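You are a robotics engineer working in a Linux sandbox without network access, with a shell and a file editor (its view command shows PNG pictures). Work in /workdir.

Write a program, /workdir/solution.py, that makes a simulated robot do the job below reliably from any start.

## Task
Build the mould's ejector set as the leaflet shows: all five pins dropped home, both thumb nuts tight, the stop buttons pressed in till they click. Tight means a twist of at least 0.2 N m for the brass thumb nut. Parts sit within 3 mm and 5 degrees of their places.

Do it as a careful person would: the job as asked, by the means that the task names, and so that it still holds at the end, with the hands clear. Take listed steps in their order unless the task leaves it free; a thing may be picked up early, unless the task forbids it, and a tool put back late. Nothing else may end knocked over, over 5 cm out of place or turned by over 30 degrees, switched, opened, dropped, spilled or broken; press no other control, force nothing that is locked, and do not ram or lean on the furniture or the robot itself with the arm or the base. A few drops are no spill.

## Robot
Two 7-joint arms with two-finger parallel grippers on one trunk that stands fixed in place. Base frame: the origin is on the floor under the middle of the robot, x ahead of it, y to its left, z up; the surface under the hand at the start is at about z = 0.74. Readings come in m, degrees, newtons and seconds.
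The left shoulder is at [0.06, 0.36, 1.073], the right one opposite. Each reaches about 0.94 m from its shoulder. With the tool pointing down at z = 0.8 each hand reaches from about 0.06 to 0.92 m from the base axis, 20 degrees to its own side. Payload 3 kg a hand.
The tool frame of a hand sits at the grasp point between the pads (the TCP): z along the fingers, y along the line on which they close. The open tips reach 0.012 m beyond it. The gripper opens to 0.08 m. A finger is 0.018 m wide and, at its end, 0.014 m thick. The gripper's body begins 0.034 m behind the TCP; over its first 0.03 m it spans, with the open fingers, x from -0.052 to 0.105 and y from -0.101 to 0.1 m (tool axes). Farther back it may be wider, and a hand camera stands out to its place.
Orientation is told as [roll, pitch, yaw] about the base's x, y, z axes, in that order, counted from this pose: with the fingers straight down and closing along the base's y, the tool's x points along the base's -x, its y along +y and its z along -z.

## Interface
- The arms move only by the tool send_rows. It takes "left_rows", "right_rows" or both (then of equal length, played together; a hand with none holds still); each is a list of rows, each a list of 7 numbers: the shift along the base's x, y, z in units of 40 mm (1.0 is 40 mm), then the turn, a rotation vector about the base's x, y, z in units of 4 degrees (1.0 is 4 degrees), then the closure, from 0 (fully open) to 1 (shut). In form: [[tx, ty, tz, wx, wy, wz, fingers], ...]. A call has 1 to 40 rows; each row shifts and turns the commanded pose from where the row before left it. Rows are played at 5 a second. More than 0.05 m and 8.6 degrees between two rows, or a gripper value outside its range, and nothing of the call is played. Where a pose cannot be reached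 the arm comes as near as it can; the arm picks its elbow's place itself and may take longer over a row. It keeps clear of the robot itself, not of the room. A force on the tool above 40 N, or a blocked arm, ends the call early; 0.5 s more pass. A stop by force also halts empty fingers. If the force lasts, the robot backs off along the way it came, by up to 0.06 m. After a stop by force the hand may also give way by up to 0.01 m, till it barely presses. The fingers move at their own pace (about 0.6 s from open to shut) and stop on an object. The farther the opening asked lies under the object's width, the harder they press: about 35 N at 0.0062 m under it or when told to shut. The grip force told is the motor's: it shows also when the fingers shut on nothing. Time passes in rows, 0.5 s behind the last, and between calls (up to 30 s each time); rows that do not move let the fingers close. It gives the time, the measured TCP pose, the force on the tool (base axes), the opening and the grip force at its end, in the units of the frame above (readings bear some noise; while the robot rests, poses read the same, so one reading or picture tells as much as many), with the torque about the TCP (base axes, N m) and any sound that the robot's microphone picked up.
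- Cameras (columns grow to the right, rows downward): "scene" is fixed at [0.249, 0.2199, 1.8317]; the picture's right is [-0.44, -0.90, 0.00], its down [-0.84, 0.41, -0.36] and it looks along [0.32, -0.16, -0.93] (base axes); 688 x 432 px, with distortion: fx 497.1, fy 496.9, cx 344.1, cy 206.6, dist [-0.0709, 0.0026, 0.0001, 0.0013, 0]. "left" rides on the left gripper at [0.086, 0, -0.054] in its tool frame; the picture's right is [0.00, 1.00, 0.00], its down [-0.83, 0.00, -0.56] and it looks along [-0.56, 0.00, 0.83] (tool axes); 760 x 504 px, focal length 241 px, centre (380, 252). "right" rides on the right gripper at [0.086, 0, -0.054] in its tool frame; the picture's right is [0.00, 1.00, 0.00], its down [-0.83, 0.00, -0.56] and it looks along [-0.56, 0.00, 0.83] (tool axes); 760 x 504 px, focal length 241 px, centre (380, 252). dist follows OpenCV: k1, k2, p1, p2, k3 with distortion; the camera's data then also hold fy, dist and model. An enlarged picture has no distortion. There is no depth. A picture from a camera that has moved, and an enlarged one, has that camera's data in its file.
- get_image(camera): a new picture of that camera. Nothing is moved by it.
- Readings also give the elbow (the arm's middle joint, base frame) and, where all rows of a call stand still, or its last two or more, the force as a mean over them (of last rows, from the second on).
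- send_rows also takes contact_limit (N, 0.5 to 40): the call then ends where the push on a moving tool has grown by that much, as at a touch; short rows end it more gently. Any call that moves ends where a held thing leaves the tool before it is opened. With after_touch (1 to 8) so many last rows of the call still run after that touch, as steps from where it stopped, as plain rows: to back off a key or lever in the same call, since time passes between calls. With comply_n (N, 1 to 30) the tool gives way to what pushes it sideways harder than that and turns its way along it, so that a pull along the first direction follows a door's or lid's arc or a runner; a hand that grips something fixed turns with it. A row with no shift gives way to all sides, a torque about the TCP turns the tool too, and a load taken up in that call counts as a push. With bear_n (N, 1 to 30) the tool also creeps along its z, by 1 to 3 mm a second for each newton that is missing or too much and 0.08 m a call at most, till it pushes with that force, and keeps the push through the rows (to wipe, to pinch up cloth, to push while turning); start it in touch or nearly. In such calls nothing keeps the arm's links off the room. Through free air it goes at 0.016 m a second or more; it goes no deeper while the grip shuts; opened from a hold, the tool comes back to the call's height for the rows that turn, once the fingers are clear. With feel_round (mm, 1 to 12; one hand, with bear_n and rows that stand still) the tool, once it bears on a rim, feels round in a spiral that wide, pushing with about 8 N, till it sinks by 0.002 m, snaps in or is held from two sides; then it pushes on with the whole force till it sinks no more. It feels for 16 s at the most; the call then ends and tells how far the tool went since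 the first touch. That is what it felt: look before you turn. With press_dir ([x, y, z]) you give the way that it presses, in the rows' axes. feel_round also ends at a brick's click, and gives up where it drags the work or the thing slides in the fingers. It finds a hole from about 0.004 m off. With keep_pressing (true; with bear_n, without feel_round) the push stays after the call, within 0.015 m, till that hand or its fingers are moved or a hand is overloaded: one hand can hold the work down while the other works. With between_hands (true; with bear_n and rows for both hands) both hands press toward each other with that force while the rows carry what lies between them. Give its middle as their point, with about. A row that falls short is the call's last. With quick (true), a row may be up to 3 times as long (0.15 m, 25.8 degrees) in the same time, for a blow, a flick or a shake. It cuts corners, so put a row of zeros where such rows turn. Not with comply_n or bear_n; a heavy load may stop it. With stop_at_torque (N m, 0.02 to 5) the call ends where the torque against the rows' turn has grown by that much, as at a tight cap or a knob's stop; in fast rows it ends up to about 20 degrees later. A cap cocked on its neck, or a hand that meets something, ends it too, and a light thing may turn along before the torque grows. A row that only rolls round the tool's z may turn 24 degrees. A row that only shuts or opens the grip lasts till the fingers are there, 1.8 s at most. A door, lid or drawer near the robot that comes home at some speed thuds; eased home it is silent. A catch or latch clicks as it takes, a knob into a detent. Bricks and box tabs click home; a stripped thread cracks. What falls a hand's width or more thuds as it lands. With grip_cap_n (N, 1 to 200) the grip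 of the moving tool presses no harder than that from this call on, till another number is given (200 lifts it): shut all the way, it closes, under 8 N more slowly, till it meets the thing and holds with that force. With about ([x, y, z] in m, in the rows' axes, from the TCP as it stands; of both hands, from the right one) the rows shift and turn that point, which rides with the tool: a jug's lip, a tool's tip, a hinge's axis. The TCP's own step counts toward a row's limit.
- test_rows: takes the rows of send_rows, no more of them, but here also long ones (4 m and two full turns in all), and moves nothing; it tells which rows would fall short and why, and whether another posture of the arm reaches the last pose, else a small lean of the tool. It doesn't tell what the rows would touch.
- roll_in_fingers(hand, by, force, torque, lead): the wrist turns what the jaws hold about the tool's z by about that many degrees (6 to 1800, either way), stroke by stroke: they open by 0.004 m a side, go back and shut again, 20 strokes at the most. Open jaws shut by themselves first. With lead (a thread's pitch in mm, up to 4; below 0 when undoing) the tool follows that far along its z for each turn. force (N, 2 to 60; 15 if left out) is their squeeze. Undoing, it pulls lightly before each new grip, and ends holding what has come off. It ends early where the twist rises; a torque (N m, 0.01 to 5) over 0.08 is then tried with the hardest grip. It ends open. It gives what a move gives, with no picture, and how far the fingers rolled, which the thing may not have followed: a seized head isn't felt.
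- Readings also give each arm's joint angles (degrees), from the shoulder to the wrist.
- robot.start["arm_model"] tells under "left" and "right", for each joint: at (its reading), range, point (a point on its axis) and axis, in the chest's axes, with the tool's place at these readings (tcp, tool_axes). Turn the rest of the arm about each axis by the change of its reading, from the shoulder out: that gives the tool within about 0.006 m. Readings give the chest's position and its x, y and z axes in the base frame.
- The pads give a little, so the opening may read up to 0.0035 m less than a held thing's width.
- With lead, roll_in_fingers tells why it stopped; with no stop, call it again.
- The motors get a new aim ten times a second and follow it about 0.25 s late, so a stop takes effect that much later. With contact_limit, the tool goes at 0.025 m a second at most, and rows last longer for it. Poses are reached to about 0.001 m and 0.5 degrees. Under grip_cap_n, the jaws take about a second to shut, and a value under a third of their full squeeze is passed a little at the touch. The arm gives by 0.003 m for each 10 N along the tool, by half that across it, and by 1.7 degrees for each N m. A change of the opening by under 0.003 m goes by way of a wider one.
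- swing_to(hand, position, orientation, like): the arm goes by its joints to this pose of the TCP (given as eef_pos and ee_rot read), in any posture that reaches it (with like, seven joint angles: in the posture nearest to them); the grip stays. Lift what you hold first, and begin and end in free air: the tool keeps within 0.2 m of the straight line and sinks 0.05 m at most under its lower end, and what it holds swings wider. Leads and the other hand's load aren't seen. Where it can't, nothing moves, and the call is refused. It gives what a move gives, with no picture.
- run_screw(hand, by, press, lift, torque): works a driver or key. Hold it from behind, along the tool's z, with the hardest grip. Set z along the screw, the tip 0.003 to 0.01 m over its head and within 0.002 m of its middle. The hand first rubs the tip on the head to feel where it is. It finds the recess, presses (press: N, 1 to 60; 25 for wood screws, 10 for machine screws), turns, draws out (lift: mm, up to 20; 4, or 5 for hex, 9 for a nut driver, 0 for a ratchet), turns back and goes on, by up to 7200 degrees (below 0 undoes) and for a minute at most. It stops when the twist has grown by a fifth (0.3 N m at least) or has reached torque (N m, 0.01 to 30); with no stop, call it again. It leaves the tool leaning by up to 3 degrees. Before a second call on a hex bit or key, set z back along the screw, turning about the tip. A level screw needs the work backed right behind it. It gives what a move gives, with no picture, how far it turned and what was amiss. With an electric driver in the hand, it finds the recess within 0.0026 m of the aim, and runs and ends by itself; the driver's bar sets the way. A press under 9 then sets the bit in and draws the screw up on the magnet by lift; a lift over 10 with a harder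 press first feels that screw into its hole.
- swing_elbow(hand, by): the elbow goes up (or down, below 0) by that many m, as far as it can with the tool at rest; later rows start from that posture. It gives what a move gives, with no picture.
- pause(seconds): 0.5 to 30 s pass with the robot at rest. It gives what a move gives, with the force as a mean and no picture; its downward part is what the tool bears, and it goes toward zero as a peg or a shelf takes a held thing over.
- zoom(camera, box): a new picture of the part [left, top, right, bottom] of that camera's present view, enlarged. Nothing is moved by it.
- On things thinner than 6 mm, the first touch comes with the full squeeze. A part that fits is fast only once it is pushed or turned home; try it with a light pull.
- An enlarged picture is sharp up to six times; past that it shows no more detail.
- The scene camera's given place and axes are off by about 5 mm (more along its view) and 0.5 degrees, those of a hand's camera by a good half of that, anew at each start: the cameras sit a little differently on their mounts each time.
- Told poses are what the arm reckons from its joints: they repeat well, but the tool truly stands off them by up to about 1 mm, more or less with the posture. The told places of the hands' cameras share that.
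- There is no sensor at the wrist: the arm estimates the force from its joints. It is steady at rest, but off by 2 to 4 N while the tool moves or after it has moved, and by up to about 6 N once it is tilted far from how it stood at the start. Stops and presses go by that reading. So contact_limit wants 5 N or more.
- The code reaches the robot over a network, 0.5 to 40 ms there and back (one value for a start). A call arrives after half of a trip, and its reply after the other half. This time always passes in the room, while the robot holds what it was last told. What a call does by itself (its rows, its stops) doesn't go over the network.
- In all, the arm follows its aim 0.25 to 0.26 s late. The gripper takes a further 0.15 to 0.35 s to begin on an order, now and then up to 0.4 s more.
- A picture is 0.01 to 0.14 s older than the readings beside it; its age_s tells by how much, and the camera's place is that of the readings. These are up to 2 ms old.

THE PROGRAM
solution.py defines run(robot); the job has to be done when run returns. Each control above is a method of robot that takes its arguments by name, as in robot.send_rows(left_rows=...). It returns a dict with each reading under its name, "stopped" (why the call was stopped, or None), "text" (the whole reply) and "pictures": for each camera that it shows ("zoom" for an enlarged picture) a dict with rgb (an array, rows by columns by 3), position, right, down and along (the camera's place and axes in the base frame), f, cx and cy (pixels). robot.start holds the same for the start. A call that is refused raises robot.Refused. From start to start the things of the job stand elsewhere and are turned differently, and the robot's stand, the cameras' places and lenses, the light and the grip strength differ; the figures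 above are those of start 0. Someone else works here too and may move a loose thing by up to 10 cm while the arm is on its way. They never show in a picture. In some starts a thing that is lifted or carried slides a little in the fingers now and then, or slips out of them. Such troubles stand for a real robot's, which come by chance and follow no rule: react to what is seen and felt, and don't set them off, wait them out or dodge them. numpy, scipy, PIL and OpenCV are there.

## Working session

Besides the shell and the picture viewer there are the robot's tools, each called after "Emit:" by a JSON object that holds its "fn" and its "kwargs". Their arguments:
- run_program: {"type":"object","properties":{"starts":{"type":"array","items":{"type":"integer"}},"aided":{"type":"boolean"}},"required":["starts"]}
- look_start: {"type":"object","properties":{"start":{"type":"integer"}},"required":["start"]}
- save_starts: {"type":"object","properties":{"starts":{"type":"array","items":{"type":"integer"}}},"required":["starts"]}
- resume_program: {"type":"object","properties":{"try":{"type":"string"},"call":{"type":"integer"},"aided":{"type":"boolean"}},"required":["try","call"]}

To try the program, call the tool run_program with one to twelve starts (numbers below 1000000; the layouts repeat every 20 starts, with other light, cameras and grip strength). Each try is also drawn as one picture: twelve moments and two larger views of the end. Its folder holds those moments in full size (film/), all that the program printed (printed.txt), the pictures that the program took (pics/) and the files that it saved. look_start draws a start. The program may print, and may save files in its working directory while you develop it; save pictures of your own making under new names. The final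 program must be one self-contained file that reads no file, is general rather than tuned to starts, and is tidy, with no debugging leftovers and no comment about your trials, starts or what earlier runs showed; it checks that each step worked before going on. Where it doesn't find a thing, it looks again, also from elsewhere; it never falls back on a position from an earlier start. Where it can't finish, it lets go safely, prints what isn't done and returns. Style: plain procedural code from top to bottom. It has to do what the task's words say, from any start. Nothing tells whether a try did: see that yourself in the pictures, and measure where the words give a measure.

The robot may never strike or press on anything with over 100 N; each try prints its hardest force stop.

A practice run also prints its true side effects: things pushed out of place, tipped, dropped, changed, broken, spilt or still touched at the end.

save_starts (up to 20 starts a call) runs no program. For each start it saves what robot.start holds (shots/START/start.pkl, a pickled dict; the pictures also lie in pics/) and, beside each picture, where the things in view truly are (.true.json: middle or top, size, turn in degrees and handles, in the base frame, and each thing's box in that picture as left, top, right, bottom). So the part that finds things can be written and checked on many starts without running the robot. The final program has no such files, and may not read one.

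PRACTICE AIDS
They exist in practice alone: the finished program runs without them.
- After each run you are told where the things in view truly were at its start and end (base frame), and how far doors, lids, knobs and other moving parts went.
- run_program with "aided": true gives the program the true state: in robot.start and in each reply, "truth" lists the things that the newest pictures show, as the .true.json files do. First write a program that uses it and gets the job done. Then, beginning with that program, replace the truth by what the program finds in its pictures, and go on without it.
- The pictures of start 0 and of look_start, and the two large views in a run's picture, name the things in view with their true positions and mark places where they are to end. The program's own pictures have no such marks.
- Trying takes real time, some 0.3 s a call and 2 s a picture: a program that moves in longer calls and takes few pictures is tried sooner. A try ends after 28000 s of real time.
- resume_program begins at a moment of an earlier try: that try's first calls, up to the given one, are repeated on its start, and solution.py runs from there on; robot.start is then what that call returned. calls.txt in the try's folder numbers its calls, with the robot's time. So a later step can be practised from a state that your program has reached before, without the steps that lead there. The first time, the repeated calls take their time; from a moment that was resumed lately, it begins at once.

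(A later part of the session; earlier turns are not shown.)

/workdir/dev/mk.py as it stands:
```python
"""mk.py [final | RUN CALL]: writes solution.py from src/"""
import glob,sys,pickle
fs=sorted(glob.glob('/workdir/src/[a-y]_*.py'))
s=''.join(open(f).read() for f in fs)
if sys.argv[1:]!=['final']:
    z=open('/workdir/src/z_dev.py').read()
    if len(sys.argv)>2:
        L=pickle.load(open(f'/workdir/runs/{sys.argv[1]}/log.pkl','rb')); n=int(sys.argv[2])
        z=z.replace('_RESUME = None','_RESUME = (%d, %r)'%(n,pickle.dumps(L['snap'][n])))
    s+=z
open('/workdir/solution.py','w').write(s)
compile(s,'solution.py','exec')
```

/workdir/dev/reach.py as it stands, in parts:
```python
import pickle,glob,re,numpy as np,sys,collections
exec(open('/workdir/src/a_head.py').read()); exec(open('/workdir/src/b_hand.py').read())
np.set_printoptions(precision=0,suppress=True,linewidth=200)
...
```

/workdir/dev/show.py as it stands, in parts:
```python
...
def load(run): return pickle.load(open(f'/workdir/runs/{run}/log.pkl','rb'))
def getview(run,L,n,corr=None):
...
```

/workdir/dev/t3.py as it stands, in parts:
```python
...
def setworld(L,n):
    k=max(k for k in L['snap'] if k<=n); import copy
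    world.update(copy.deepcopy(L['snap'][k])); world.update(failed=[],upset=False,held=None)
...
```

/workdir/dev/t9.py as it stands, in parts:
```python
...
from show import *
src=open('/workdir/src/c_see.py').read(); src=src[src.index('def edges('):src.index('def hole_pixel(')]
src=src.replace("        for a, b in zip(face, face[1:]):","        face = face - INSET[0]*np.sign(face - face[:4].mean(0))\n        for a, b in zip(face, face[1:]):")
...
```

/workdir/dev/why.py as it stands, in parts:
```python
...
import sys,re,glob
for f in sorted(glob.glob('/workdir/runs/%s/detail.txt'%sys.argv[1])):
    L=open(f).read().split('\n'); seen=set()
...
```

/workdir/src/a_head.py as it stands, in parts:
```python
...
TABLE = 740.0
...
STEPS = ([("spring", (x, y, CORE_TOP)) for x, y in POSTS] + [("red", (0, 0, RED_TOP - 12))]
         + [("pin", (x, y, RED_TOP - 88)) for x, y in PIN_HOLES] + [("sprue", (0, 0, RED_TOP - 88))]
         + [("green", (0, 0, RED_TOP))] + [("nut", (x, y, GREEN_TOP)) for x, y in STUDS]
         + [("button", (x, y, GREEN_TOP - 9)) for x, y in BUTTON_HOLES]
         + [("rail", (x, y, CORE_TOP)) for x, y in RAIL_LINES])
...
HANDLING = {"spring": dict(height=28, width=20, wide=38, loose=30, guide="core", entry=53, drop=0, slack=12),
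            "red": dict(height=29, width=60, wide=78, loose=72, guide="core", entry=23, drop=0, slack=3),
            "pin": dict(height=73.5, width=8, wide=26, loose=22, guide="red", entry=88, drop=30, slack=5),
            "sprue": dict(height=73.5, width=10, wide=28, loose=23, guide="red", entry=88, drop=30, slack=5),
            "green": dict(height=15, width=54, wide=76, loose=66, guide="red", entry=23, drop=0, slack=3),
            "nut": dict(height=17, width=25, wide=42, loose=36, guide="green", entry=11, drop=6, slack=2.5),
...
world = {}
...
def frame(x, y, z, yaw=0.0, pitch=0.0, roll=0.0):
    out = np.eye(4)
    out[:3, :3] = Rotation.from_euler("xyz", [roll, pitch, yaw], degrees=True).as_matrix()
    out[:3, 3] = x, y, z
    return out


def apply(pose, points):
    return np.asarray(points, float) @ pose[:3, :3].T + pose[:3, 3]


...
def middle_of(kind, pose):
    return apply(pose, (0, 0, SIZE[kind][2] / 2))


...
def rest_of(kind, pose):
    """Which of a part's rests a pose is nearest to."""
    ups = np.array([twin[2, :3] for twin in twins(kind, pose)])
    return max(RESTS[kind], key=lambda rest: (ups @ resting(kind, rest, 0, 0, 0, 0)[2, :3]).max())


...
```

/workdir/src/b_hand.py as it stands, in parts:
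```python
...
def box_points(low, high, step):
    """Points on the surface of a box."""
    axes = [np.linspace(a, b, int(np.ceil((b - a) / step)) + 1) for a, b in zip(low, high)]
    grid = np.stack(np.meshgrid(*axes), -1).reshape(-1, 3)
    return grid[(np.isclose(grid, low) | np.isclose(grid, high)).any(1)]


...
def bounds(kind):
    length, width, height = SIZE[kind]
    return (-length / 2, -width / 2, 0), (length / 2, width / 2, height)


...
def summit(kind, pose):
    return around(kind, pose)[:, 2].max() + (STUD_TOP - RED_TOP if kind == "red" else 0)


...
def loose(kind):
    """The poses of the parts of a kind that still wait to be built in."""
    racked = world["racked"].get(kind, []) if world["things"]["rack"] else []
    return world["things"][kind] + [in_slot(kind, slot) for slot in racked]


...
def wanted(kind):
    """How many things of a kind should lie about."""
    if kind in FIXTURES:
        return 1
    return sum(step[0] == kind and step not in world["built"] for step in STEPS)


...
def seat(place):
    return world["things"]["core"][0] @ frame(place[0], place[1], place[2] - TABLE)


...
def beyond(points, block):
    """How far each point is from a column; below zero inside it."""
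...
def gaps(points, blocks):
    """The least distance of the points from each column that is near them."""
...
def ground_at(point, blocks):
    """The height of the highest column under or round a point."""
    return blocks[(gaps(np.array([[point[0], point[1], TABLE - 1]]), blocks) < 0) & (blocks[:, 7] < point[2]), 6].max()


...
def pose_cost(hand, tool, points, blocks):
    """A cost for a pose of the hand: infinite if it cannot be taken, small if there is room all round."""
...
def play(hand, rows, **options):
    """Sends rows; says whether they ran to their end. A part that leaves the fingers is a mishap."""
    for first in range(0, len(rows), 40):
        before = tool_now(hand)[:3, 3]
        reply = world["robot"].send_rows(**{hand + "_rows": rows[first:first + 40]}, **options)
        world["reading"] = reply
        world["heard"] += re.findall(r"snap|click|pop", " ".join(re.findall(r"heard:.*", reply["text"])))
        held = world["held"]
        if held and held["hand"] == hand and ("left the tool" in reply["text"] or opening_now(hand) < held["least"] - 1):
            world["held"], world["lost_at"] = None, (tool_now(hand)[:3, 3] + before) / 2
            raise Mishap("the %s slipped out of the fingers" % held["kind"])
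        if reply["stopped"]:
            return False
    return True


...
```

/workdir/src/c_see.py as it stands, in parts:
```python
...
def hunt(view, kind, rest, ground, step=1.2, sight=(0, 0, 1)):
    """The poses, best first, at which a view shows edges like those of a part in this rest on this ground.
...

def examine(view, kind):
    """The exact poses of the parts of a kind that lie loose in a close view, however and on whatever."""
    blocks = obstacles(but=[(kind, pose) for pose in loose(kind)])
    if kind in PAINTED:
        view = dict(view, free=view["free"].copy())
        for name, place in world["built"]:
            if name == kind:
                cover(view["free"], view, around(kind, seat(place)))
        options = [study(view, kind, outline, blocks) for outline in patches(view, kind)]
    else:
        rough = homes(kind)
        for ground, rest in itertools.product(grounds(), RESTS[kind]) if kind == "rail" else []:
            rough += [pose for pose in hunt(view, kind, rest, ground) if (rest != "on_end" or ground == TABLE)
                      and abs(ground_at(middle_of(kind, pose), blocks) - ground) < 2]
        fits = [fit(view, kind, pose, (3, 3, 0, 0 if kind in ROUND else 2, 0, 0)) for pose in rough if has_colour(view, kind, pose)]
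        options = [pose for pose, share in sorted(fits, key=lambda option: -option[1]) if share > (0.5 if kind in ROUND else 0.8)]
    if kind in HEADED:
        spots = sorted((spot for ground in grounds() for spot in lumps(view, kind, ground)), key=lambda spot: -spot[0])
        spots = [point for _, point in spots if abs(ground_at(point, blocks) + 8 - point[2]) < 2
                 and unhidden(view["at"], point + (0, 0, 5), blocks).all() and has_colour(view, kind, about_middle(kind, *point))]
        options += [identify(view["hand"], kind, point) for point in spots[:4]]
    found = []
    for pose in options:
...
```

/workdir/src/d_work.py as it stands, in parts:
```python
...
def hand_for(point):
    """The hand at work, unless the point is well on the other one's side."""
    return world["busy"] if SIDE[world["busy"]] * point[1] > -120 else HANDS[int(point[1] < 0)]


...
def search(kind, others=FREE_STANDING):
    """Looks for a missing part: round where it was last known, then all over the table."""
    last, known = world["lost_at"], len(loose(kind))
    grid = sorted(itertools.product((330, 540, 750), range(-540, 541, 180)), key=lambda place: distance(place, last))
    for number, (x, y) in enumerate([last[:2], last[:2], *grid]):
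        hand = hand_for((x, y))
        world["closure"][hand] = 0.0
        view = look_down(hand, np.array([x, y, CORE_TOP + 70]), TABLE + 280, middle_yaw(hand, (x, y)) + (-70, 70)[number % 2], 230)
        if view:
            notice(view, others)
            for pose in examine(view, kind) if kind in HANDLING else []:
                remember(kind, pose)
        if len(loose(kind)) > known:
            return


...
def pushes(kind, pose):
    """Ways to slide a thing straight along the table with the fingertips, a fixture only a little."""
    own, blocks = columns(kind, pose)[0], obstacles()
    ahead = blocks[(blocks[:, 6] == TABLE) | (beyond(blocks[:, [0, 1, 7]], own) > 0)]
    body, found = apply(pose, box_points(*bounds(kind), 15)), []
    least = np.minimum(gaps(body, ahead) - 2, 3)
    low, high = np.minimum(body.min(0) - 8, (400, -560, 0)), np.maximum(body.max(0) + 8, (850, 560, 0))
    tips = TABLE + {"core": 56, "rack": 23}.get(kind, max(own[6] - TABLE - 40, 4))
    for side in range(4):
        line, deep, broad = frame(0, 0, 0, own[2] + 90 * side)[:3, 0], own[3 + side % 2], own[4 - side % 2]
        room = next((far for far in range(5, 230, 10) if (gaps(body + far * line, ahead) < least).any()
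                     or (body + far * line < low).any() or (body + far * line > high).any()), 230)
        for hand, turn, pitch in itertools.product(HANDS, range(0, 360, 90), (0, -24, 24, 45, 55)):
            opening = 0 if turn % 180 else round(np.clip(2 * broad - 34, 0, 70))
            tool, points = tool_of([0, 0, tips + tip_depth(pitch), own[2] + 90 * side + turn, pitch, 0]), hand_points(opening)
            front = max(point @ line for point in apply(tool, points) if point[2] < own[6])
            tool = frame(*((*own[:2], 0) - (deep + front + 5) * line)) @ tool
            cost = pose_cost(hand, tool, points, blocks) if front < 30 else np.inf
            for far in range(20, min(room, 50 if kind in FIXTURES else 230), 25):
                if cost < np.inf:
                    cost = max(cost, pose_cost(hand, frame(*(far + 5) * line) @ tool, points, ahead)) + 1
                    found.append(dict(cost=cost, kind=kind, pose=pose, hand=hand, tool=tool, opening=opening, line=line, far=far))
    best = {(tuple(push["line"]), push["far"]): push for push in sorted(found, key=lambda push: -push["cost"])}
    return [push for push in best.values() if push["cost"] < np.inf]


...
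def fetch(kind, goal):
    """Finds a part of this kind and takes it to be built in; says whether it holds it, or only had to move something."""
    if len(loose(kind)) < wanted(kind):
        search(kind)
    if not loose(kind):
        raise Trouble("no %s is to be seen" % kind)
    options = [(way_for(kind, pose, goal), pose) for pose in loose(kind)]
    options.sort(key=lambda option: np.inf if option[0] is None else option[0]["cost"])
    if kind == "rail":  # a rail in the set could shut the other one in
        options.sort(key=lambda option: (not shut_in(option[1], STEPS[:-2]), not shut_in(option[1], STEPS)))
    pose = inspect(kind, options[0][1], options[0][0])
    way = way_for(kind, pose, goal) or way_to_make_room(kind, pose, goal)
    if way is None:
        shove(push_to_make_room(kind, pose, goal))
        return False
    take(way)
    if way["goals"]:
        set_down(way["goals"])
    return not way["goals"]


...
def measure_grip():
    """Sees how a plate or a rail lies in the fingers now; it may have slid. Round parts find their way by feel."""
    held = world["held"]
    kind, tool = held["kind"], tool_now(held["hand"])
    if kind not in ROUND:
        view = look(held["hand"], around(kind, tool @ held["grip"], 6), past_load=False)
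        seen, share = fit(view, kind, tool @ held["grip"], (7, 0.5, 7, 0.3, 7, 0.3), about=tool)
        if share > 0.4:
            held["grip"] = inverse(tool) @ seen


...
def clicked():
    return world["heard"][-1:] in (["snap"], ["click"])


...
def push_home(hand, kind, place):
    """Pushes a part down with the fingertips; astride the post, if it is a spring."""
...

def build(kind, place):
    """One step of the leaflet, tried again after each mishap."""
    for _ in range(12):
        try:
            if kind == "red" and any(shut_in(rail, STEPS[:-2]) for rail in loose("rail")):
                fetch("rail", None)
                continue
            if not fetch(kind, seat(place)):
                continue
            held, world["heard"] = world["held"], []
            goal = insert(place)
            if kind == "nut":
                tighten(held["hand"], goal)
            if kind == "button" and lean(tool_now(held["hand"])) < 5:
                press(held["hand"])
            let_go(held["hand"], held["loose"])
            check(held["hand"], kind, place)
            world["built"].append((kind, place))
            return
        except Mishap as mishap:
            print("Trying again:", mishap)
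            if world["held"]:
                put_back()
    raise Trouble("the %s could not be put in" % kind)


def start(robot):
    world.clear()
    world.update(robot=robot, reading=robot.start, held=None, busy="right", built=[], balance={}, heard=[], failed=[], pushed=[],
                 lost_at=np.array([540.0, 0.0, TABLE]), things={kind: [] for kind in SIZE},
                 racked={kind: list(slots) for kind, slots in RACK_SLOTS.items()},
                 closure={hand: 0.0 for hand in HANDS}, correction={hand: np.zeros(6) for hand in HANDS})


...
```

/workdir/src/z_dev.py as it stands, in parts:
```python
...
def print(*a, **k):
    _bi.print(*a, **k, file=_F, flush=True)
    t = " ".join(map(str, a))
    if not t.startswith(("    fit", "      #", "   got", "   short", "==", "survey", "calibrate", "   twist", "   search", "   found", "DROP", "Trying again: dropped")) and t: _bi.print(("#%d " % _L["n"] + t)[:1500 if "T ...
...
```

```bash
cd /workdir; cp -r src src_v5; python3 - <<'E'
import re
def sub(f,a,b):
    s=open(f).read(); assert s.count(a)==1,(f,a,s.count(a)); open(f,'w').write(s.replace(a,b))
B,C,D='src/b_hand.py','src/c_see.py','src/d_work.py'
sub(B,'''        world["heard"] += re.findall(r"snap|click|pop", " ".join(re.findall(r"heard:.*", reply["text"])))
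''','''        heard = " ".join(re.findall(r"heard:.*", reply["text"]))
        world["clicks"] += len(re.findall(r"snap|click", heard)) - heard.count("pop")
''')
sub(D,'''    return world["heard"][-1:] in (["snap"], ["click"])
''','''    """Whether one more button has been heard to snap in than are known to be built in."""
    return world["clicks"] > sum(kind == "button" for kind, _ in world["built"])
''')
sub(D,'''            held, world["heard"] = world["held"], []
''','''            held = world["held"]
''')
sub(D,'heard=[], ','clicks=0, ')
sub(D,'''    for _ in range(12):
        try:''','''    for _ in range(20):
        try:''')
sub(D,'''def start(robot):''','''def secure_buttons():
    """Presses the buttons in again if one has been heard to pop out."""
    buttons = [step for step in STEPS if step[0] == "button"]
    for kind, place in buttons:
        if world["clicks"] < len(buttons):
            world["built"].remove((kind, place))
            push_home(hand_for(seat(place)[:, 3]), kind, place)
            world["built"].append((kind, place))
    if world["clicks"] < len(buttons):
        print("Not done: a stop button has not been heard to click.")


def start(robot):''')
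sub(D,'''            build(kind, place)
    except (Trouble, robot.Refused) as trouble:''','''            build(kind, place)
        secure_buttons()
    except (Trouble, Mishap, robot.Refused) as trouble:''')
# search: the close examination only where the plain look did not find it
sub(D,'''            for pose in examine(view, kind) if kind in HANDLING else []:
''','''            for pose in examine(view, kind) if kind in HANDLING and len(loose(kind)) <= known else []:
''')
sub(D,'''    if kind == "rail":  # a rail in the set could shut the other one in
''','''    del options[wanted(kind):]
    if kind == "rail":  # a rail in the set could shut the other one in
''')
# pushes: what rides on the pushed thing must stay clear of the hand
sub(D,'''    ahead = blocks[(blocks[:, 6] == TABLE) | (beyond(blocks[:, [0, 1, 7]], own) > 0)]
''','''    beside = blocks[(blocks != own).any(1)]
    ahead = blocks[(blocks[:, 6] == TABLE) | (beyond(blocks[:, [0, 1, 7]], own) > 0)]
''')
sub(D,'''            cost = pose_cost(hand, tool, points, blocks) if front < 30 else np.inf
''','''            cost = pose_cost(hand, tool, points, blocks) if front < 30 else np.inf
            if cost < np.inf:
                cost = max(cost, pose_cost(hand, frame(*12 * line) @ tool, points, beside))
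''')
sub(C,'''            rough += [pose for pose in hunt(view, kind, rest, ground) if (rest != "on_end" or ground == TABLE)
                      and abs(ground_at(middle_of(kind, pose), blocks) - ground) < 2]
''','''            rough += [pose for pose in hunt(view, kind, rest, ground) if (rest != "on_end" or ground == TABLE)
                      and abs(ground_at(middle_of(kind, pose), blocks) - ground) < 2 and has_space(kind, pose, blocks)]
''')
sub(C,'''def examine(view, kind):''','''def has_space(kind, pose, blocks):
    """Whether a part could be in this pose without cutting into a known thing."""
    return gaps(apply(pose, box_points(*bounds(kind), 10)), blocks[blocks[:, 7] < summit(kind, pose) - 6]).min() > -7


def examine(view, kind):''')
E
python3 dev/mk.py final; cat dev/t3.py | head -60; ls dev
```

```text
"""refine on the old inspect / pre-grasp views, against the truth"""
import sys,time,collections; sys.path.insert(0,'/workdir/dev')
from show import *
NAME={'spring':'spring','nut':'nut','red':'red','green':'green','rail':'rail','pin':'ejector','sprue':'sprue','button':'button','core':'core'}
def truth_near(L,n,kind,p):
    T=[t for e in L['log'] if e[0]=='call' and e[1]==n for t in e[4].get('truth',[]) if NAME[kind] in t['name']]
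    T.sort(key=lambda t:distance(1000*np.array(t['centre']),p)); return T[0] if T else None
def setworld(L,n):
    k=max(k for k in L['snap'] if k<=n); import copy
    world.update(copy.deepcopy(L['snap'][k])); world.update(failed=[],upset=False,held=None)
if __name__=='__main__':
  kinds=sys.argv[1].split(',')
  for run in sorted(glob.glob('/workdir/runs/024_*')):
    run=run.split('/')[-1]; L=load(run)
    for e in L['log']:
        if e[0]=='fit' and e[2] in kinds and e[5] is None and e[4][2]==0 and e[1]>min(L['snap']):
            setworld(L,e[1]); v=getview(run,L,e[1]); kind=e[2]; t=truth_near(L,e[1],kind,e[3][:,3])
            if kind=='spring':
                middle=project(v,middle_of(kind,e[3])); o=sorted(patches(v,kind),key=lambda o:distance(o.mean(0),middle))
                if not o: print(run,e[1],'no patch'); continue
                p,m=fit_outline(v,kind,e[3],o[0],[0,1]); s=study(v,kind,o[0],obstacles(but=[(kind,q) for q in loose(kind)]))
                print(run,e[1],e[4][0],'misfit %.2f'%m,'err',p[:2,3]-1000*np.array(t['centre'][:2]),'old',e[7][:2,3]-1000*np.array(t['centre'][:2]),t['tilt'],None if s is None else (rest_of(kind,s),middle_of(kind,s)))
            else:
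                p,sh=fit(v,kind,e[3],e[4]); print(run,e[1],kind,e[4][0],'share %.2f old %.2f'%(sh,e[8]),'err',p[:2,3]-1000*np.array(t['centre'][:2]),'old',e[7][:2,3]-1000*np.array(t['centre'][:2]))
ba.py
ba2.py
ba3.py
calR.pkl
calls.py
crops.py
ex.py
f.sh
hand.py
idlib.py
lay.py
layouts.pkl
lib0.py
lib1.py
mask.py
mk.py
mkid.py
mont.py
multi.py
nut.py
nut2.py
nut3.py
pts.py
raw.py
reach.pkl
reach.py
show.py
slips.py
t1.py
t10.py
t11.py
t12.py
t13.py
t14.py
t15.py
t16.py
t17.py
t18.py
t19.py
t2.py
t20.py
t21.py
t22.py
t23.py
t24.py
t25.py
t26.py
t27.py
t28.py
t29.py
t3.py
t30.py
t31.py
t32.py
t33.py
t34.py
t35.py
t4.py
t5.py
t6.py
t7.py
t8.py
t9.py
truth.py
why.py
x_btn.py
x_drag.py
x_drop.py
x_feel.py
x_near.py
x_nut.py
x_slip.py
xs.py
```

```bash
cd /workdir/dev; cat > t36.py <<'E'
"""replays the examinations for a kind against what was found then"""
from t3 import *
import re
kind=sys.argv[1]
for f in sorted(glob.glob('/workdir/runs/%s/detail.txt'%sys.argv[2])):
    run=f.split('/')[-2]; ms=re.findall(r'fit #(\d+) examine %s (.*)'%kind,open(f).read())
    if not ms: continue
    L=load(run)
    for n,old in ms:
        n=int(n)
        try: setworld(L,n); v=getview(run,L,n)
        except Exception as e: print(run,n,'skip'); continue
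        new=[(rest_of(kind,p),middle_of(kind,p).round()) for p in examine(v,kind)]
        old=re.sub(r'np.float64|array','',old); o=re.findall(r"\('(\w+)', \(\[([^\]]*)\]",old)
        o=[(a,np.array(b.split(','),float)) for a,b in o]
        same=len(o)==len(new) and all(any(a==c and abs(b-d).max()<3 for c,d in new) for a,b in o)
        if not same: print(run,n,'old',o,'new',new)
        else: print(run,n,'same',len(o))
E
OMP_NUM_THREADS=1 python3 t36.py rail '03[3-9]*' 2>&1 | awk '/same/{s++; k+=$4; next} {print} END{print s,"same",k,"found"}' | cut -c1-260
```

```text
038_start12 537 old [('upright', array([ 480., -141.,  771.])), ('lying', array([477., -61., 822.]))] new [('upright', array([ 480., -141.,  771.]))]
038_start13 488 old [('lying', array([583., -24., 822.]))] new []
038_start15 524 old [('upright', array([463., 205., 771.])), ('lying', array([432., 137., 822.]))] new [('upright', array([463., 205., 771.]))]
039_start63 414 old [('lying', array([564., -76., 822.]))] new []
039_start63 426 old [('lying', array([585., -33., 822.]))] new []
9 same 8 found
```

```bash
cd /workdir; python3 dev/mk.py
```

```text
(no output)
```

Emit:
{"fn": "run_program", "kwargs": {"starts": [63,64,65,66,67,68,69,70,71,72,73,74]}}

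```text
start 63: the program ran to its end; ended at 650 s after 447 calls; force stops 0; side effects: none; picture: runs/040_start63/film.png
truly, at the start (base frame, m): mould core plate middle [0.61, -0.075, 0.803], turned -103.0 degrees; ejector pin middle [0.75, -0.273, 0.79], turned -96.0 degrees; ejector pin middle [0.745, -0.323, 0.79], turned -96.0 degrees; ejector pin middle [0.739, -0.373, 0.79], turned -96.0 degrees; ejector pin middle [0.734, -0.422, 0.79], turned -96.0 degrees; bronze sprue pin middle [0.699, -0.283, 0.79], turned -96.0 degrees; die spring middle [0.505, -0.336, 0.755], turned 126.0 degrees; spacer rail middle [0.483, 0.068, 0.771], turned -6.0 degrees; die spring middle [0.468, -0.066, 0.755], turned -167.0 degrees; spacer rail middle [0.84, 0.395, 0.771], turned 69.0 degrees; red retainer plate middle [0.668, 0.148, 0.757], turned 136.0 degrees; green back plate middle [0.564, 0.453, 0.746], turned 131.0 degrees; brass thumb nut middle [0.453, -0.181, 0.747], turned -118.0 degrees; black stop button middle [0.692, -0.348, 0.78], turned -96.0 degrees; brass thumb nut middle [0.515, -0.25, 0.747], turned 16.0 degrees; black stop button middle [0.686, -0.402, 0.78], turned -96.0 degrees
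truly, at the end (base frame, m): mould core plate middle [0.61, -0.075, 0.803], turned -103.0 degrees; ejector pin middle [0.618, -0.118, 0.811], turned 177.0 degrees; ejector pin middle [0.585, -0.111, 0.811], turned -27.0 degrees; ejector pin middle [0.603, -0.033, 0.811], turned -158.0 degrees; bronze sprue pin middle [0.61, -0.075, 0.811], turned 33.0 degrees; die spring middle [0.595, -0.144, 0.828], turned 123.0 degrees; spacer rail middle [0.663, -0.088, 0.844], turned 77.0 degrees; die spring middle [0.626, -0.007, 0.828], turned -170.0 degrees; spacer rail middle [0.557, -0.063, 0.844], turned -103.0 degrees; red retainer plate middle [0.61, -0.075, 0.86], turned 77.0 degrees; green back plate middle [0.61, -0.075, 0.861], turned 77.0 degrees; brass thumb nut middle [0.604, -0.101, 0.874], turned -149.0 degrees; black stop button middle [0.643, -0.008, 0.867], turned -93.0 degrees; brass thumb nut middle [0.616, -0.049, 0.874], turned -8.0 degrees; black stop button middle [0.578, -0.143, 0.867], turned -33.0 degrees
#447 calls 447 cpu 28 built 15

start 64: the program ran to its end; ended at 674 s after 476 calls; force stops 0; side effects: none; picture: runs/040_start64/film.png
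truly, at the start (base frame, m): mould core plate middle [0.507, 0.014, 0.803], turned 98.0 degrees; ejector pin middle [0.616, -0.163, 0.79], turned -87.0 degrees; ejector pin middle [0.618, -0.213, 0.79], turned -87.0 degrees; ejector pin middle [0.621, -0.263, 0.79], turned -87.0 degrees; ejector pin middle [0.624, -0.313, 0.79], turned -87.0 degrees; bronze sprue pin middle [0.567, -0.18, 0.79], turned -87.0 degrees; die spring middle [0.612, 0.003, 0.755], turned 99.0 degrees; spacer rail middle [0.412, 0.485, 0.771], turned -60.0 degrees; die spring middle [0.495, -0.155, 0.755], turned -146.0 degrees; spacer rail middle [0.696, 0.374, 0.771], turned -23.0 degrees; red retainer plate middle [0.354, 0.071, 0.757], turned -111.0 degrees; green back plate middle [0.601, 0.251, 0.746], turned -170.0 degrees; brass thumb nut middle [0.462, -0.216, 0.747], turned -44.0 degrees; black stop button middle [0.57, -0.245, 0.78], turned -87.0 degrees; brass thumb nut middle [0.373, -0.212, 0.747], turned 62.0 degrees; black stop button middle [0.573, -0.3, 0.78], turned -87.0 degrees
truly, at the end (base frame, m): mould core plate middle [0.507, 0.014, 0.803], turned 98.0 degrees; ejector pin middle [0.496, -0.028, 0.811], turned -25.0 degrees; ejector pin middle [0.529, -0.023, 0.811], turned -65.0 degrees; ejector pin middle [0.485, 0.052, 0.811], turned -173.0 degrees; bronze sprue pin middle [0.507, 0.014, 0.811], turned 27.0 degrees; die spring middle [0.516, -0.055, 0.828], turned 96.0 degrees; spacer rail middle [0.453, 0.007, 0.844], turned -83.0 degrees; die spring middle [0.499, 0.084, 0.828], turned -139.0 degrees; spacer rail middle [0.562, 0.021, 0.844], turned -82.0 degrees; red retainer plate middle [0.507, 0.014, 0.86], turned -82.0 degrees; green back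 plate middle [0.507, 0.014, 0.861], turned 98.0 degrees; brass thumb nut middle [0.51, -0.012, 0.874], turned -67.0 degrees; black stop button middle [0.514, 0.089, 0.867], turned -83.0 degrees; brass thumb nut middle [0.503, 0.041, 0.874], turned 34.0 degrees; black stop button middle [0.5, -0.06, 0.867], turned -13.0 degrees
#476 calls 476 cpu 29 built 15

start 65: the program ran to its end; ended at 708 s after 480 calls; force stops 0; side effects: none; picture: runs/040_start65/film.png
truly, at the start (base frame, m): mould core plate middle [0.506, 0.092, 0.803], turned 147.0 degrees; ejector pin middle [0.638, -0.214, 0.79], turned -109.0 degrees; ejector pin middle [0.621, -0.261, 0.79], turned -109.0 degrees; ejector pin middle [0.605, -0.308, 0.79], turned -109.0 degrees; ejector pin middle [0.588, -0.356, 0.79], turned -109.0 degrees; bronze sprue pin middle [0.586, -0.212, 0.79], turned -109.0 degrees; die spring middle [0.404, -0.286, 0.755], turned 76.0 degrees; spacer rail middle [0.528, 0.479, 0.771], turned -176.0 degrees; die spring middle [0.657, -0.11, 0.755], turned -137.0 degrees; spacer rail middle [0.751, 0.426, 0.771], turned -115.0 degrees; red retainer plate middle [0.518, 0.251, 0.757], turned 0.0 degrees; green back plate middle [0.518, 0.343, 0.746], turned -166.0 degrees; brass thumb nut middle [0.409, -0.198, 0.747], turned 122.0 degrees; black stop button middle [0.564, -0.273, 0.78], turned -109.0 degrees; brass thumb nut middle [0.716, 0.02, 0.747], turned -60.0 degrees; black stop button middle [0.546, -0.325, 0.78], turned -109.0 degrees
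truly, at the end (base frame, m): mould core plate middle [0.506, 0.092, 0.803], turned 147.0 degrees; ejector pin middle [0.549, 0.084, 0.811], turned -125.0 degrees; ejector pin middle [0.464, 0.1, 0.811], turned -165.0 degrees; bronze sprue pin middle [0.506, 0.092, 0.811], turned -143.0 degrees; die spring middle [0.565, 0.053, 0.828], turned 66.0 degrees; spacer rail middle [0.536, 0.137, 0.844], turned 147.0 degrees; die spring middle [0.448, 0.131, 0.828], turned -141.0 degrees; spacer rail middle [0.475, 0.046, 0.844], turned -33.0 degrees; red retainer plate middle [0.506, 0.092, 0.86], turned -33.0 degrees; green back plate middle [0.506, 0.092, 0.861], turned 147.0 degrees; brass thumb nut middle [0.484, 0.107, 0.874], turned 93.0 degrees; black stop button middle [0.558, 0.038, 0.867], turned 7.0 degrees; brass thumb nut middle [0.529, 0.077, 0.874], turned -91.0 degrees; black stop button middle [0.455, 0.146, 0.867], turned -113.0 degrees; pin block middle [0.59, -0.277, 0.76], turned -109.0 degrees
#206 Trying again: the green is not where it was
#480 calls 480 cpu 28 built 15

start 66: the program ran to its end; ended at 622 s after 419 calls; force stops 0; side effects: none; picture: runs/040_start66/film.png
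truly, at the start (base frame, m): mould core plate middle [0.491, -0.022, 0.803], turned -11.0 degrees; ejector pin middle [0.539, -0.151, 0.79], turned -80.0 degrees; ejector pin middle [0.547, -0.2, 0.79], turned -80.0 degrees; ejector pin middle [0.556, -0.249, 0.79], turned -80.0 degrees; ejector pin middle [0.564, -0.298, 0.79], turned -80.0 degrees; bronze sprue pin middle [0.492, -0.174, 0.79], turned -80.0 degrees; die spring middle [0.394, -0.243, 0.755], turned -140.0 degrees; spacer rail middle [0.46, 0.485, 0.771], turned 174.0 degrees; die spring middle [0.54, 0.099, 0.755], turned -42.0 degrees; spacer rail middle [0.729, 0.43, 0.771], turned 118.0 degrees; red retainer plate middle [0.543, 0.162, 0.757], turned 1.0 degrees; green back plate middle [0.578, 0.378, 0.746], turned 155.0 degrees; brass thumb nut middle [0.632, -0.093, 0.747], turned 79.0 degrees; black stop button middle [0.503, -0.238, 0.78], turned -80.0 degrees; brass thumb nut middle [0.488, -0.37, 0.747], turned -165.0 degrees; black stop button middle [0.512, -0.292, 0.78], turned -80.0 degrees
truly, at the end (base frame, m): mould core plate middle [0.491, -0.022, 0.803], turned -11.0 degrees; ejector pin middle [0.527, -0.047, 0.811], turned -25.0 degrees; ejector pin middle [0.534, -0.014, 0.811], turned 4.0 degrees; ejector pin middle [0.449, -0.032, 0.811], turned -152.0 degrees; bronze sprue pin middle [0.491, -0.023, 0.811], turned -135.0 degrees; die spring middle [0.56, -0.035, 0.828], turned -141.0 degrees; spacer rail middle [0.46, 0.485, 0.771], turned 174.0 degrees; die spring middle [0.422, -0.009, 0.828], turned -43.0 degrees; spacer rail middle [0.729, 0.43, 0.771], turned 118.0 degrees; red retainer plate middle [0.491, -0.023, 0.86], turned -11.0 degrees; green back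 plate middle [0.491, -0.022, 0.861], turned 169.0 degrees; brass thumb nut middle [0.465, -0.018, 0.874], turned 42.0 degrees; black stop button middle [0.504, -0.237, 0.78], turned -79.0 degrees; brass thumb nut middle [0.518, -0.028, 0.874], turned 146.0 degrees; black stop button middle [0.56, -0.052, 0.867], turned 70.0 degrees; pin block middle [0.528, -0.228, 0.76], turned -80.0 degrees
#418 Stopped: 32 is not a number from 1 to 30. Not built in: button, rail, rail.
#419 calls 419 cpu 27 built 12

start 67: the program ran to its end; ended at 687 s after 487 calls; force stops 0; side effects: none; picture: runs/040_start67/film.png
truly, at the start (base frame, m): mould core plate middle [0.492, -0.086, 0.803], turned -81.0 degrees; ejector pin middle [0.537, -0.24, 0.79], turned -85.0 degrees; ejector pin middle [0.541, -0.289, 0.79], turned -85.0 degrees; ejector pin middle [0.546, -0.339, 0.79], turned -85.0 degrees; ejector pin middle [0.55, -0.389, 0.79], turned -85.0 degrees; bronze sprue pin middle [0.488, -0.259, 0.79], turned -85.0 degrees; die spring middle [0.65, -0.346, 0.755], turned -154.0 degrees; spacer rail middle [0.465, 0.126, 0.771], turned 147.0 degrees; die spring middle [0.541, -0.508, 0.755], turned -121.0 degrees; spacer rail middle [0.357, 0.27, 0.771], turned -156.0 degrees; red retainer plate middle [0.338, -0.144, 0.757], turned 76.0 degrees; green back plate middle [0.307, 0.088, 0.746], turned -122.0 degrees; brass thumb nut middle [0.307, -0.316, 0.747], turned 148.0 degrees; black stop button middle [0.494, -0.324, 0.78], turned -85.0 degrees; brass thumb nut middle [0.651, -0.302, 0.747], turned 101.0 degrees; black stop button middle [0.499, -0.378, 0.78], turned -85.0 degrees
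truly, at the end (base frame, m): mould core plate middle [0.492, -0.086, 0.803], turned -81.0 degrees; ejector pin middle [0.481, -0.128, 0.811], turned -22.0 degrees; spacer rail middle [0.546, -0.078, 0.844], turned 99.0 degrees; die spring middle [0.502, -0.155, 0.828], turned -120.0 degrees; spacer rail middle [0.438, -0.095, 0.844], turned -81.0 degrees; red retainer plate middle [0.491, -0.086, 0.86], turned 99.0 degrees; green back plate middle [0.491, -0.086, 0.861], turned -81.0 degrees; brass thumb nut middle [0.487, -0.06, 0.874], turned 113.0 degrees; black stop button middle [0.496, -0.011, 0.867], turned -81.0 degrees; brass thumb nut middle [0.495, -0.113, 0.874], turned 79.0 degrees; black stop button middle [0.486, -0.161, 0.867], turned -1.0 degrees; pin block middle [0.52, -0.316, 0.76], turned -85.0 degrees
#243 Trying again: the nut is not where it was
#487 calls 487 cpu 30 built 15

start 68: the program ran to its end; ended at 655 s after 455 calls; force stops 0; side effects: none; picture: runs/040_start68/film.png
truly, at the start (base frame, m): mould core plate middle [0.63, 0.035, 0.803], turned -100.0 degrees; ejector pin middle [0.615, -0.162, 0.79], turned -83.0 degrees; ejector pin middle [0.621, -0.212, 0.79], turned -83.0 degrees; ejector pin middle [0.627, -0.262, 0.79], turned -83.0 degrees; ejector pin middle [0.634, -0.311, 0.79], turned -83.0 degrees; bronze sprue pin middle [0.567, -0.184, 0.79], turned -83.0 degrees; die spring middle [0.465, -0.328, 0.755], turned 69.0 degrees; spacer rail middle [0.649, 0.299, 0.771], turned -62.0 degrees; die spring middle [0.471, -0.124, 0.755], turned 157.0 degrees; spacer rail middle [0.515, 0.469, 0.771], turned 179.0 degrees; red retainer plate middle [0.449, 0.198, 0.757], turned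 52.0 degrees; green back plate middle [0.489, 0.358, 0.746], turned 162.0 degrees; brass thumb nut middle [0.39, 0.006, 0.747], turned -116.0 degrees; black stop button middle [0.575, -0.248, 0.78], turned -83.0 degrees; brass thumb nut middle [0.696, -0.212, 0.747], turned -160.0 degrees; black stop button middle [0.582, -0.303, 0.78], turned -83.0 degrees
truly, at the end (base frame, m): mould core plate middle [0.63, 0.035, 0.803], turned -100.0 degrees; ejector pin middle [0.621, 0.077, 0.811], turned 32.0 degrees; ejector pin middle [0.639, -0.007, 0.811], turned -68.0 degrees; ejector pin middle [0.606, -0.002, 0.811], turned -25.0 degrees; ejector pin middle [0.654, 0.071, 0.811], turned -81.0 degrees; bronze sprue pin middle [0.63, 0.034, 0.811], turned -148.0 degrees; die spring middle [0.642, 0.103, 0.828], turned 69.0 degrees; spacer rail middle [0.576, 0.044, 0.844], turned -100.0 degrees; die spring middle [0.617, -0.035, 0.828], turned 156.0 degrees; spacer rail middle [0.684, 0.025, 0.844], turned 80.0 degrees; red retainer plate middle [0.63, 0.035, 0.86], turned 80.0 degrees; green back plate middle [0.63, 0.035, 0.861], turned 80.0 degrees; brass thumb nut middle [0.625, 0.008, 0.874], turned -135.0 degrees; black stop button middle [0.659, 0.104, 0.867], turned -80.0 degrees; brass thumb nut middle [0.635, 0.061, 0.874], turned -153.0 degrees; black stop button middle [0.601, -0.034, 0.867], turned -20.0 degrees
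#455 calls 455 cpu 27 built 15

start 69: the program ran to its end; ended at 1028 s after 554 calls; force stops 1, the hardest at 40 N; side effects: none; picture: runs/040_start69/film.png
truly, at the start (base frame, m): mould core plate middle [0.299, -0.041, 0.803], turned -95.0 degrees; ejector pin middle [0.563, -0.198, 0.79], turned -101.0 degrees; ejector pin middle [0.554, -0.247, 0.79], turned -101.0 degrees; ejector pin middle [0.544, -0.296, 0.79], turned -101.0 degrees; ejector pin middle [0.534, -0.345, 0.79], turned -101.0 degrees; bronze sprue pin middle [0.512, -0.203, 0.79], turned -101.0 degrees; die spring middle [0.547, -0.445, 0.755], turned -134.0 degrees; spacer rail middle [0.531, 0.338, 0.771], turned 51.0 degrees; die spring middle [0.458, -0.055, 0.755], turned 125.0 degrees; spacer rail middle [0.491, 0.503, 0.771], turned 167.0 degrees; red retainer plate middle [0.488, 0.156, 0.757], turned -140.0 degrees; green back plate middle [0.337, 0.272, 0.746], turned 73.0 degrees; brass thumb nut middle [0.544, 0.025, 0.747], turned 4.0 degrees; black stop button middle [0.499, -0.267, 0.78], turned -101.0 degrees; brass thumb nut middle [0.385, -0.211, 0.747], turned 15.0 degrees; black stop button middle [0.488, -0.321, 0.78], turned -101.0 degrees
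truly, at the end (base frame, m): mould core plate middle [0.299, -0.041, 0.803], turned -95.0 degrees; ejector pin middle [0.312, -0.082, 0.811], turned 15.0 degrees; ejector pin middle [0.279, -0.079, 0.811], turned -20.0 degrees; bronze sprue pin middle [0.298, -0.041, 0.811], turned -155.0 degrees; die spring middle [0.293, -0.11, 0.828], turned -129.0 degrees; spacer rail middle [0.531, 0.338, 0.771], turned 51.0 degrees; die spring middle [0.305, 0.029, 0.828], turned 140.0 degrees; spacer rail middle [0.441, 0.387, 0.749], turned 158.0 degrees; red retainer plate middle [0.299, -0.041, 0.86], turned -95.0 degrees; green back plate middle [0.299, -0.041, 0.861], turned 85.0 degrees; brass thumb nut middle [0.297, -0.067, 0.874], turned -33.0 degrees; black stop button middle [0.276, -0.112, 0.867], turned -57.0 degrees; brass thumb nut middle [0.301, -0.014, 0.874], turned 22.0 degrees; black stop button middle [0.322, 0.031, 0.867], turned -103.0 degrees; pin block middle [0.525, -0.267, 0.76], turned -101.0 degrees
#420 Trying again: the rail slipped out of the fingers
#427 Trying again: the rail is not where it was
#434 Trying again: the rail is not where it was
#441 Trying again: the rail is not where it was
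#448 Trying again: the rail is not where it was
#455 Trying again: the rail is not where it was
#462 Trying again: the rail is not where it was
#469 Trying again: the rail is not where it was
#476 Trying again: the rail is not where it was
#483 Trying again: the rail is not where it was
#490 Trying again: the rail is not where it was
#497 Trying again: the rail is not where it was
#504 Trying again: the rail is not where it was
#511 Trying again: the rail is not where it was
#518 Trying again: the rail is not where it was
#525 Trying again: the rail is not where it was
#532 Trying again: the rail is not where it was
#539 Trying again: the rail is not where it was
#546 Trying again: the rail is not where it was
#553 Trying again: the rail is not where it was
#553 Stopped: the rail could not be put in. Not built in: rail, rail.
#554 calls 554 cpu 268 built 13

start 70: the program ran to its end; ended at 747 s after 494 calls; force stops 0; side effects: none; picture: runs/040_start70/film.png
truly, at the start (base frame, m): mould core plate middle [0.571, 0.097, 0.803], turned 2.0 degrees; ejector pin middle [0.587, -0.176, 0.79], turned -90.0 degrees; ejector pin middle [0.587, -0.226, 0.79], turned -90.0 degrees; ejector pin middle [0.587, -0.276, 0.79], turned -90.0 degrees; ejector pin middle [0.587, -0.326, 0.79], turned -90.0 degrees; bronze sprue pin middle [0.537, -0.191, 0.79], turned -90.0 degrees; die spring middle [0.451, -0.272, 0.755], turned 32.0 degrees; spacer rail middle [0.462, 0.307, 0.771], turned -110.0 degrees; die spring middle [0.66, -0.131, 0.755], turned -136.0 degrees; spacer rail middle [0.448, 0.473, 0.771], turned 11.0 degrees; red retainer plate middle [0.661, 0.232, 0.757], turned 15.0 degrees; green back plate middle [0.669, 0.396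, 0.746], turned 138.0 degrees; brass thumb nut middle [0.395, -0.118, 0.747], turned 73.0 degrees; black stop button middle [0.537, -0.256, 0.78], turned -90.0 degrees; brass thumb nut middle [0.376, -0.456, 0.747], turned -112.0 degrees; black stop button middle [0.537, -0.311, 0.78], turned -90.0 degrees
truly, at the end (base frame, m): mould core plate middle [0.571, 0.097, 0.803], turned 2.0 degrees; ejector pin middle [0.531, 0.113, 0.811], turned -15.0 degrees; bronze sprue pin middle [0.571, 0.097, 0.811], turned -138.0 degrees; die spring middle [0.641, 0.1, 0.828], turned 54.0 degrees; spacer rail middle [0.569, 0.152, 0.844], turned -178.0 degrees; die spring middle [0.5, 0.095, 0.828], turned -133.0 degrees; spacer rail middle [0.572, 0.042, 0.844], turned 2.0 degrees; red retainer plate middle [0.571, 0.097, 0.86], turned 2.0 degrees; green back plate middle [0.571, 0.097, 0.861], turned -178.0 degrees; brass thumb nut middle [0.544, 0.097, 0.874], turned 52.0 degrees; black stop button middle [0.645, 0.083, 0.867], turned -93.0 degrees; brass thumb nut middle [0.598, 0.098, 0.874], turned -117.0 degrees; black stop button middle [0.498, 0.112, 0.867], turned 72.0 degrees; pin block middle [0.563, -0.251, 0.76], turned -90.0 degrees
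#40 Trying again: the spring slipped out of the fingers
#53 Trying again: the spring slipped out of the fingers
#82 Trying again: the spring is not where it was
#494 calls 494 cpu 31 built 15

start 71: the program ran to its end; ended at 997 s after 673 calls; force stops 0; side effects: none; picture: runs/040_start71/film.png
truly, at the start (base frame, m): mould core plate middle [0.612, -0.031, 0.803], turned -171.0 degrees; ejector pin middle [0.572, -0.235, 0.79], turned -90.0 degrees; ejector pin middle [0.573, -0.285, 0.79], turned -90.0 degrees; ejector pin middle [0.573, -0.335, 0.79], turned -90.0 degrees; ejector pin middle [0.573, -0.385, 0.79], turned -90.0 degrees; bronze sprue pin middle [0.522, -0.25, 0.79], turned -90.0 degrees; die spring middle [0.41, 0.044, 0.755], turned 102.0 degrees; spacer rail middle [0.472, 0.448, 0.771], turned 61.0 degrees; die spring middle [0.792, -0.3, 0.755], turned -91.0 degrees; spacer rail middle [0.702, 0.189, 0.771], turned 97.0 degrees; red retainer plate middle [0.455, 0.207, 0.757], turned 6.0 degrees; green back plate middle [0.525, 0.312, 0.746], turned -11.0 degrees; brass thumb nut middle [0.47, 0.117, 0.747], turned 64.0 degrees; black stop button middle [0.523, -0.315, 0.78], turned -90.0 degrees; brass thumb nut middle [0.441, -0.128, 0.747], turned 57.0 degrees; black stop button middle [0.523, -0.37, 0.78], turned -90.0 degrees
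truly, at the end (base frame, m): 
#410 Trying again: the rail slipped out of the fingers
#466 Trying again: the rail slipped out of the fingers
#515 Trying again: the rail slipped out of the fingers
#570 Trying again: the rail slipped out of the fingers
#577 Trying again: the rail is not where it was
#673 calls 673 cpu 95 built 15

start 72: the program ran to its end; ended at 651 s after 456 calls; force stops 0; side effects: none; picture: runs/040_start72/film.png
truly, at the start (base frame, m): mould core plate middle [0.498, -0.055, 0.803], turned -177.0 degrees; ejector pin middle [0.608, -0.234, 0.79], turned -122.0 degrees; ejector pin middle [0.582, -0.276, 0.79], turned -122.0 degrees; ejector pin middle [0.555, -0.319, 0.79], turned -122.0 degrees; ejector pin middle [0.529, -0.361, 0.79], turned -122.0 degrees; bronze sprue pin middle [0.558, -0.22, 0.79], turned -122.0 degrees; die spring middle [0.753, -0.105, 0.755], turned 122.0 degrees; spacer rail middle [0.712, 0.325, 0.771], turned 96.0 degrees; die spring middle [0.765, 0.059, 0.755], turned -144.0 degrees; spacer rail middle [0.502, 0.203, 0.771], turned 59.0 degrees; red retainer plate middle [0.689, 0.191, 0.757], turned 2.0 degrees; green back plate middle [0.502, 0.423, 0.746], turned 162.0 degrees; brass thumb nut middle [0.637, -0.443, 0.747], turned -63.0 degrees; black stop button middle [0.523, -0.276, 0.78], turned -122.0 degrees; brass thumb nut middle [0.693, -0.037, 0.747], turned -121.0 degrees; black stop button middle [0.495, -0.322, 0.78], turned -122.0 degrees
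truly, at the end (base frame, m): mould core plate middle [0.498, -0.055, 0.803], turned -177.0 degrees; ejector pin middle [0.458, -0.075, 0.811], turned -73.0 degrees; ejector pin middle [0.537, -0.037, 0.811], turned 168.0 degrees; bronze sprue pin middle [0.498, -0.055, 0.811], turned -165.0 degrees; die spring middle [0.428, -0.059, 0.828], turned 125.0 degrees; spacer rail middle [0.501, -0.11, 0.844], turned -177.0 degrees; die spring middle [0.568, -0.052, 0.828], turned -142.0 degrees; spacer rail middle [0.495, -0.001, 0.844], turned 3.0 degrees; red retainer plate middle [0.498, -0.056, 0.86], turned 3.0 degrees; green back plate middle [0.498, -0.056, 0.861], turned -176.0 degrees; brass thumb nut middle [0.471, -0.057, 0.874], turned -84.0 degrees; black stop button middle [0.572, -0.068, 0.867], turned -116.0 degrees; brass thumb nut middle [0.525, -0.054, 0.874], turned -141.0 degrees; pin block middle [0.548, -0.285, 0.76], turned -122.0 degrees
#456 calls 456 cpu 27 built 15

start 73: the program ran to its end; ended at 189 s after 86 calls; force stops 1, the hardest at 40 N; side effects: none; picture: runs/040_start73/film.png
truly, at the start (base frame, m): mould core plate middle [0.549, -0.022, 0.803], turned -95.0 degrees; ejector pin middle [0.469, -0.19, 0.79], turned -60.0 degrees; ejector pin middle [0.493, -0.234, 0.79], turned -60.0 degrees; ejector pin middle [0.518, -0.277, 0.79], turned -60.0 degrees; ejector pin middle [0.543, -0.321, 0.79], turned -60.0 degrees; bronze sprue pin middle [0.433, -0.228, 0.79], turned -60.0 degrees; die spring middle [0.426, 0.015, 0.755], turned 129.0 degrees; spacer rail middle [0.326, 0.35, 0.771], turned -42.0 degrees; die spring middle [0.286, -0.229, 0.755], turned 101.0 degrees; spacer rail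 middle [0.631, 0.313, 0.771], turned 125.0 degrees; red retainer plate middle [0.464, 0.134, 0.757], turned 0.0 degrees; green back plate middle [0.378, 0.229, 0.746], turned -7.0 degrees; brass thumb nut middle [0.626, -0.317, 0.747], turned -51.0 degrees; black stop button middle [0.465, -0.285, 0.78], turned -60.0 degrees; brass thumb nut middle [0.286, -0.037, 0.747], turned 108.0 degrees; black stop button middle [0.492, -0.332, 0.78], turned -60.0 degrees
truly, at the end (base frame, m): mould core plate middle [0.554, -0.022, 0.803], turned -96.0 degrees; ejector pin middle [0.469, -0.19, 0.79], turned -60.0 degrees; ejector pin middle [0.493, -0.234, 0.79], turned -60.0 degrees; ejector pin middle [0.518, -0.277, 0.79], turned -60.0 degrees; ejector pin middle [0.543, -0.321, 0.79], turned -60.0 degrees; bronze sprue pin middle [0.433, -0.228, 0.79], turned -60.0 degrees; die spring middle [0.49, -0.062, 0.755], turned 114.0 degrees; spacer rail middle [0.326, 0.35, 0.771], turned -42.0 degrees; die spring middle [0.547, -0.091, 0.828], turned 79.0 degrees; spacer rail middle [0.631, 0.313, 0.771], turned 125.0 degrees; red retainer plate middle [0.464, 0.134, 0.757], turned 0.0 degrees; green back plate middle [0.378, 0.229, 0.746], turned -7.0 degrees; brass thumb nut middle [0.626, -0.317, 0.747], turned -51.0 degrees; black stop button middle [0.465, -0.285, 0.78], turned -60.0 degrees; brass thumb nut middle [0.286, -0.037, 0.747], turned 108.0 degrees; black stop button middle [0.492, -0.332, 0.78], turned -60.0 degrees
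#36 Trying again: the spring is not where it was
#63 Trying again: the spring is not where it was
#85 Stopped: there is no room to take the spring. Not built in: spring, red, pin, pin, pin, pin, sprue, green, nut, nut, button, button, rail, rail.
#86 calls 86 cpu 70 built 1

start 74: the program ran to its end; ended at 656 s after 461 calls; force stops 0; side effects: none; picture: runs/040_start74/film.png
truly, at the start (base frame, m): mould core plate middle [0.524, -0.011, 0.803], turned 174.0 degrees; ejector pin middle [0.535, -0.183, 0.79], turned -80.0 degrees; ejector pin middle [0.544, -0.232, 0.79], turned -80.0 degrees; ejector pin middle [0.553, -0.281, 0.79], turned -80.0 degrees; ejector pin middle [0.562, -0.33, 0.79], turned -80.0 degrees; bronze sprue pin middle [0.488, -0.206, 0.79], turned -80.0 degrees; die spring middle [0.406, 0.139, 0.755], turned -172.0 degrees; spacer rail middle [0.309, 0.511, 0.771], turned -130.0 degrees; die spring middle [0.319, -0.148, 0.755], turned -37.0 degrees; spacer rail middle [0.632, 0.492, 0.771], turned -144.0 degrees; red retainer plate middle [0.561, 0.268, 0.757], turned -61.0 degrees; green back plate middle [0.413, 0.295, 0.746], turned -119.0 degrees; brass thumb nut middle [0.319, -0.332, 0.747], turned 174.0 degrees; black stop button middle [0.5, -0.27, 0.78], turned -80.0 degrees; brass thumb nut middle [0.389, 0.097, 0.747], turned 78.0 degrees; black stop button middle [0.51, -0.324, 0.78], turned -80.0 degrees
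truly, at the end (base frame, m): mould core plate middle [0.524, -0.011, 0.803], turned 174.0 degrees; ejector pin middle [0.486, 0.009, 0.811], turned -6.0 degrees; ejector pin middle [0.482, -0.025, 0.811], turned -2.0 degrees; bronze sprue pin middle [0.524, -0.012, 0.811], turned -132.0 degrees; die spring middle [0.595, -0.019, 0.828], turned -168.0 degrees; spacer rail middle [0.53, 0.043, 0.844], turned 174.0 degrees; die spring middle [0.455, -0.005, 0.828], turned -30.0 degrees; spacer rail middle [0.518, -0.066, 0.844], turned 174.0 degrees; red retainer plate middle [0.524, -0.012, 0.86], turned -6.0 degrees; green back plate middle [0.524, -0.012, 0.861], turned 174.0 degrees; brass thumb nut middle [0.551, -0.015, 0.874], turned 169.0 degrees; black stop button middle [0.453, 0.012, 0.867], turned 24.0 degrees; brass thumb nut middle [0.497, -0.009, 0.874], turned 49.0 degrees; black stop button middle [0.595, -0.036, 0.867], turned -76.0 degrees; pin block middle [0.525, -0.261, 0.76], turned -80.0 degrees
#461 calls 461 cpu 27 built 15
```

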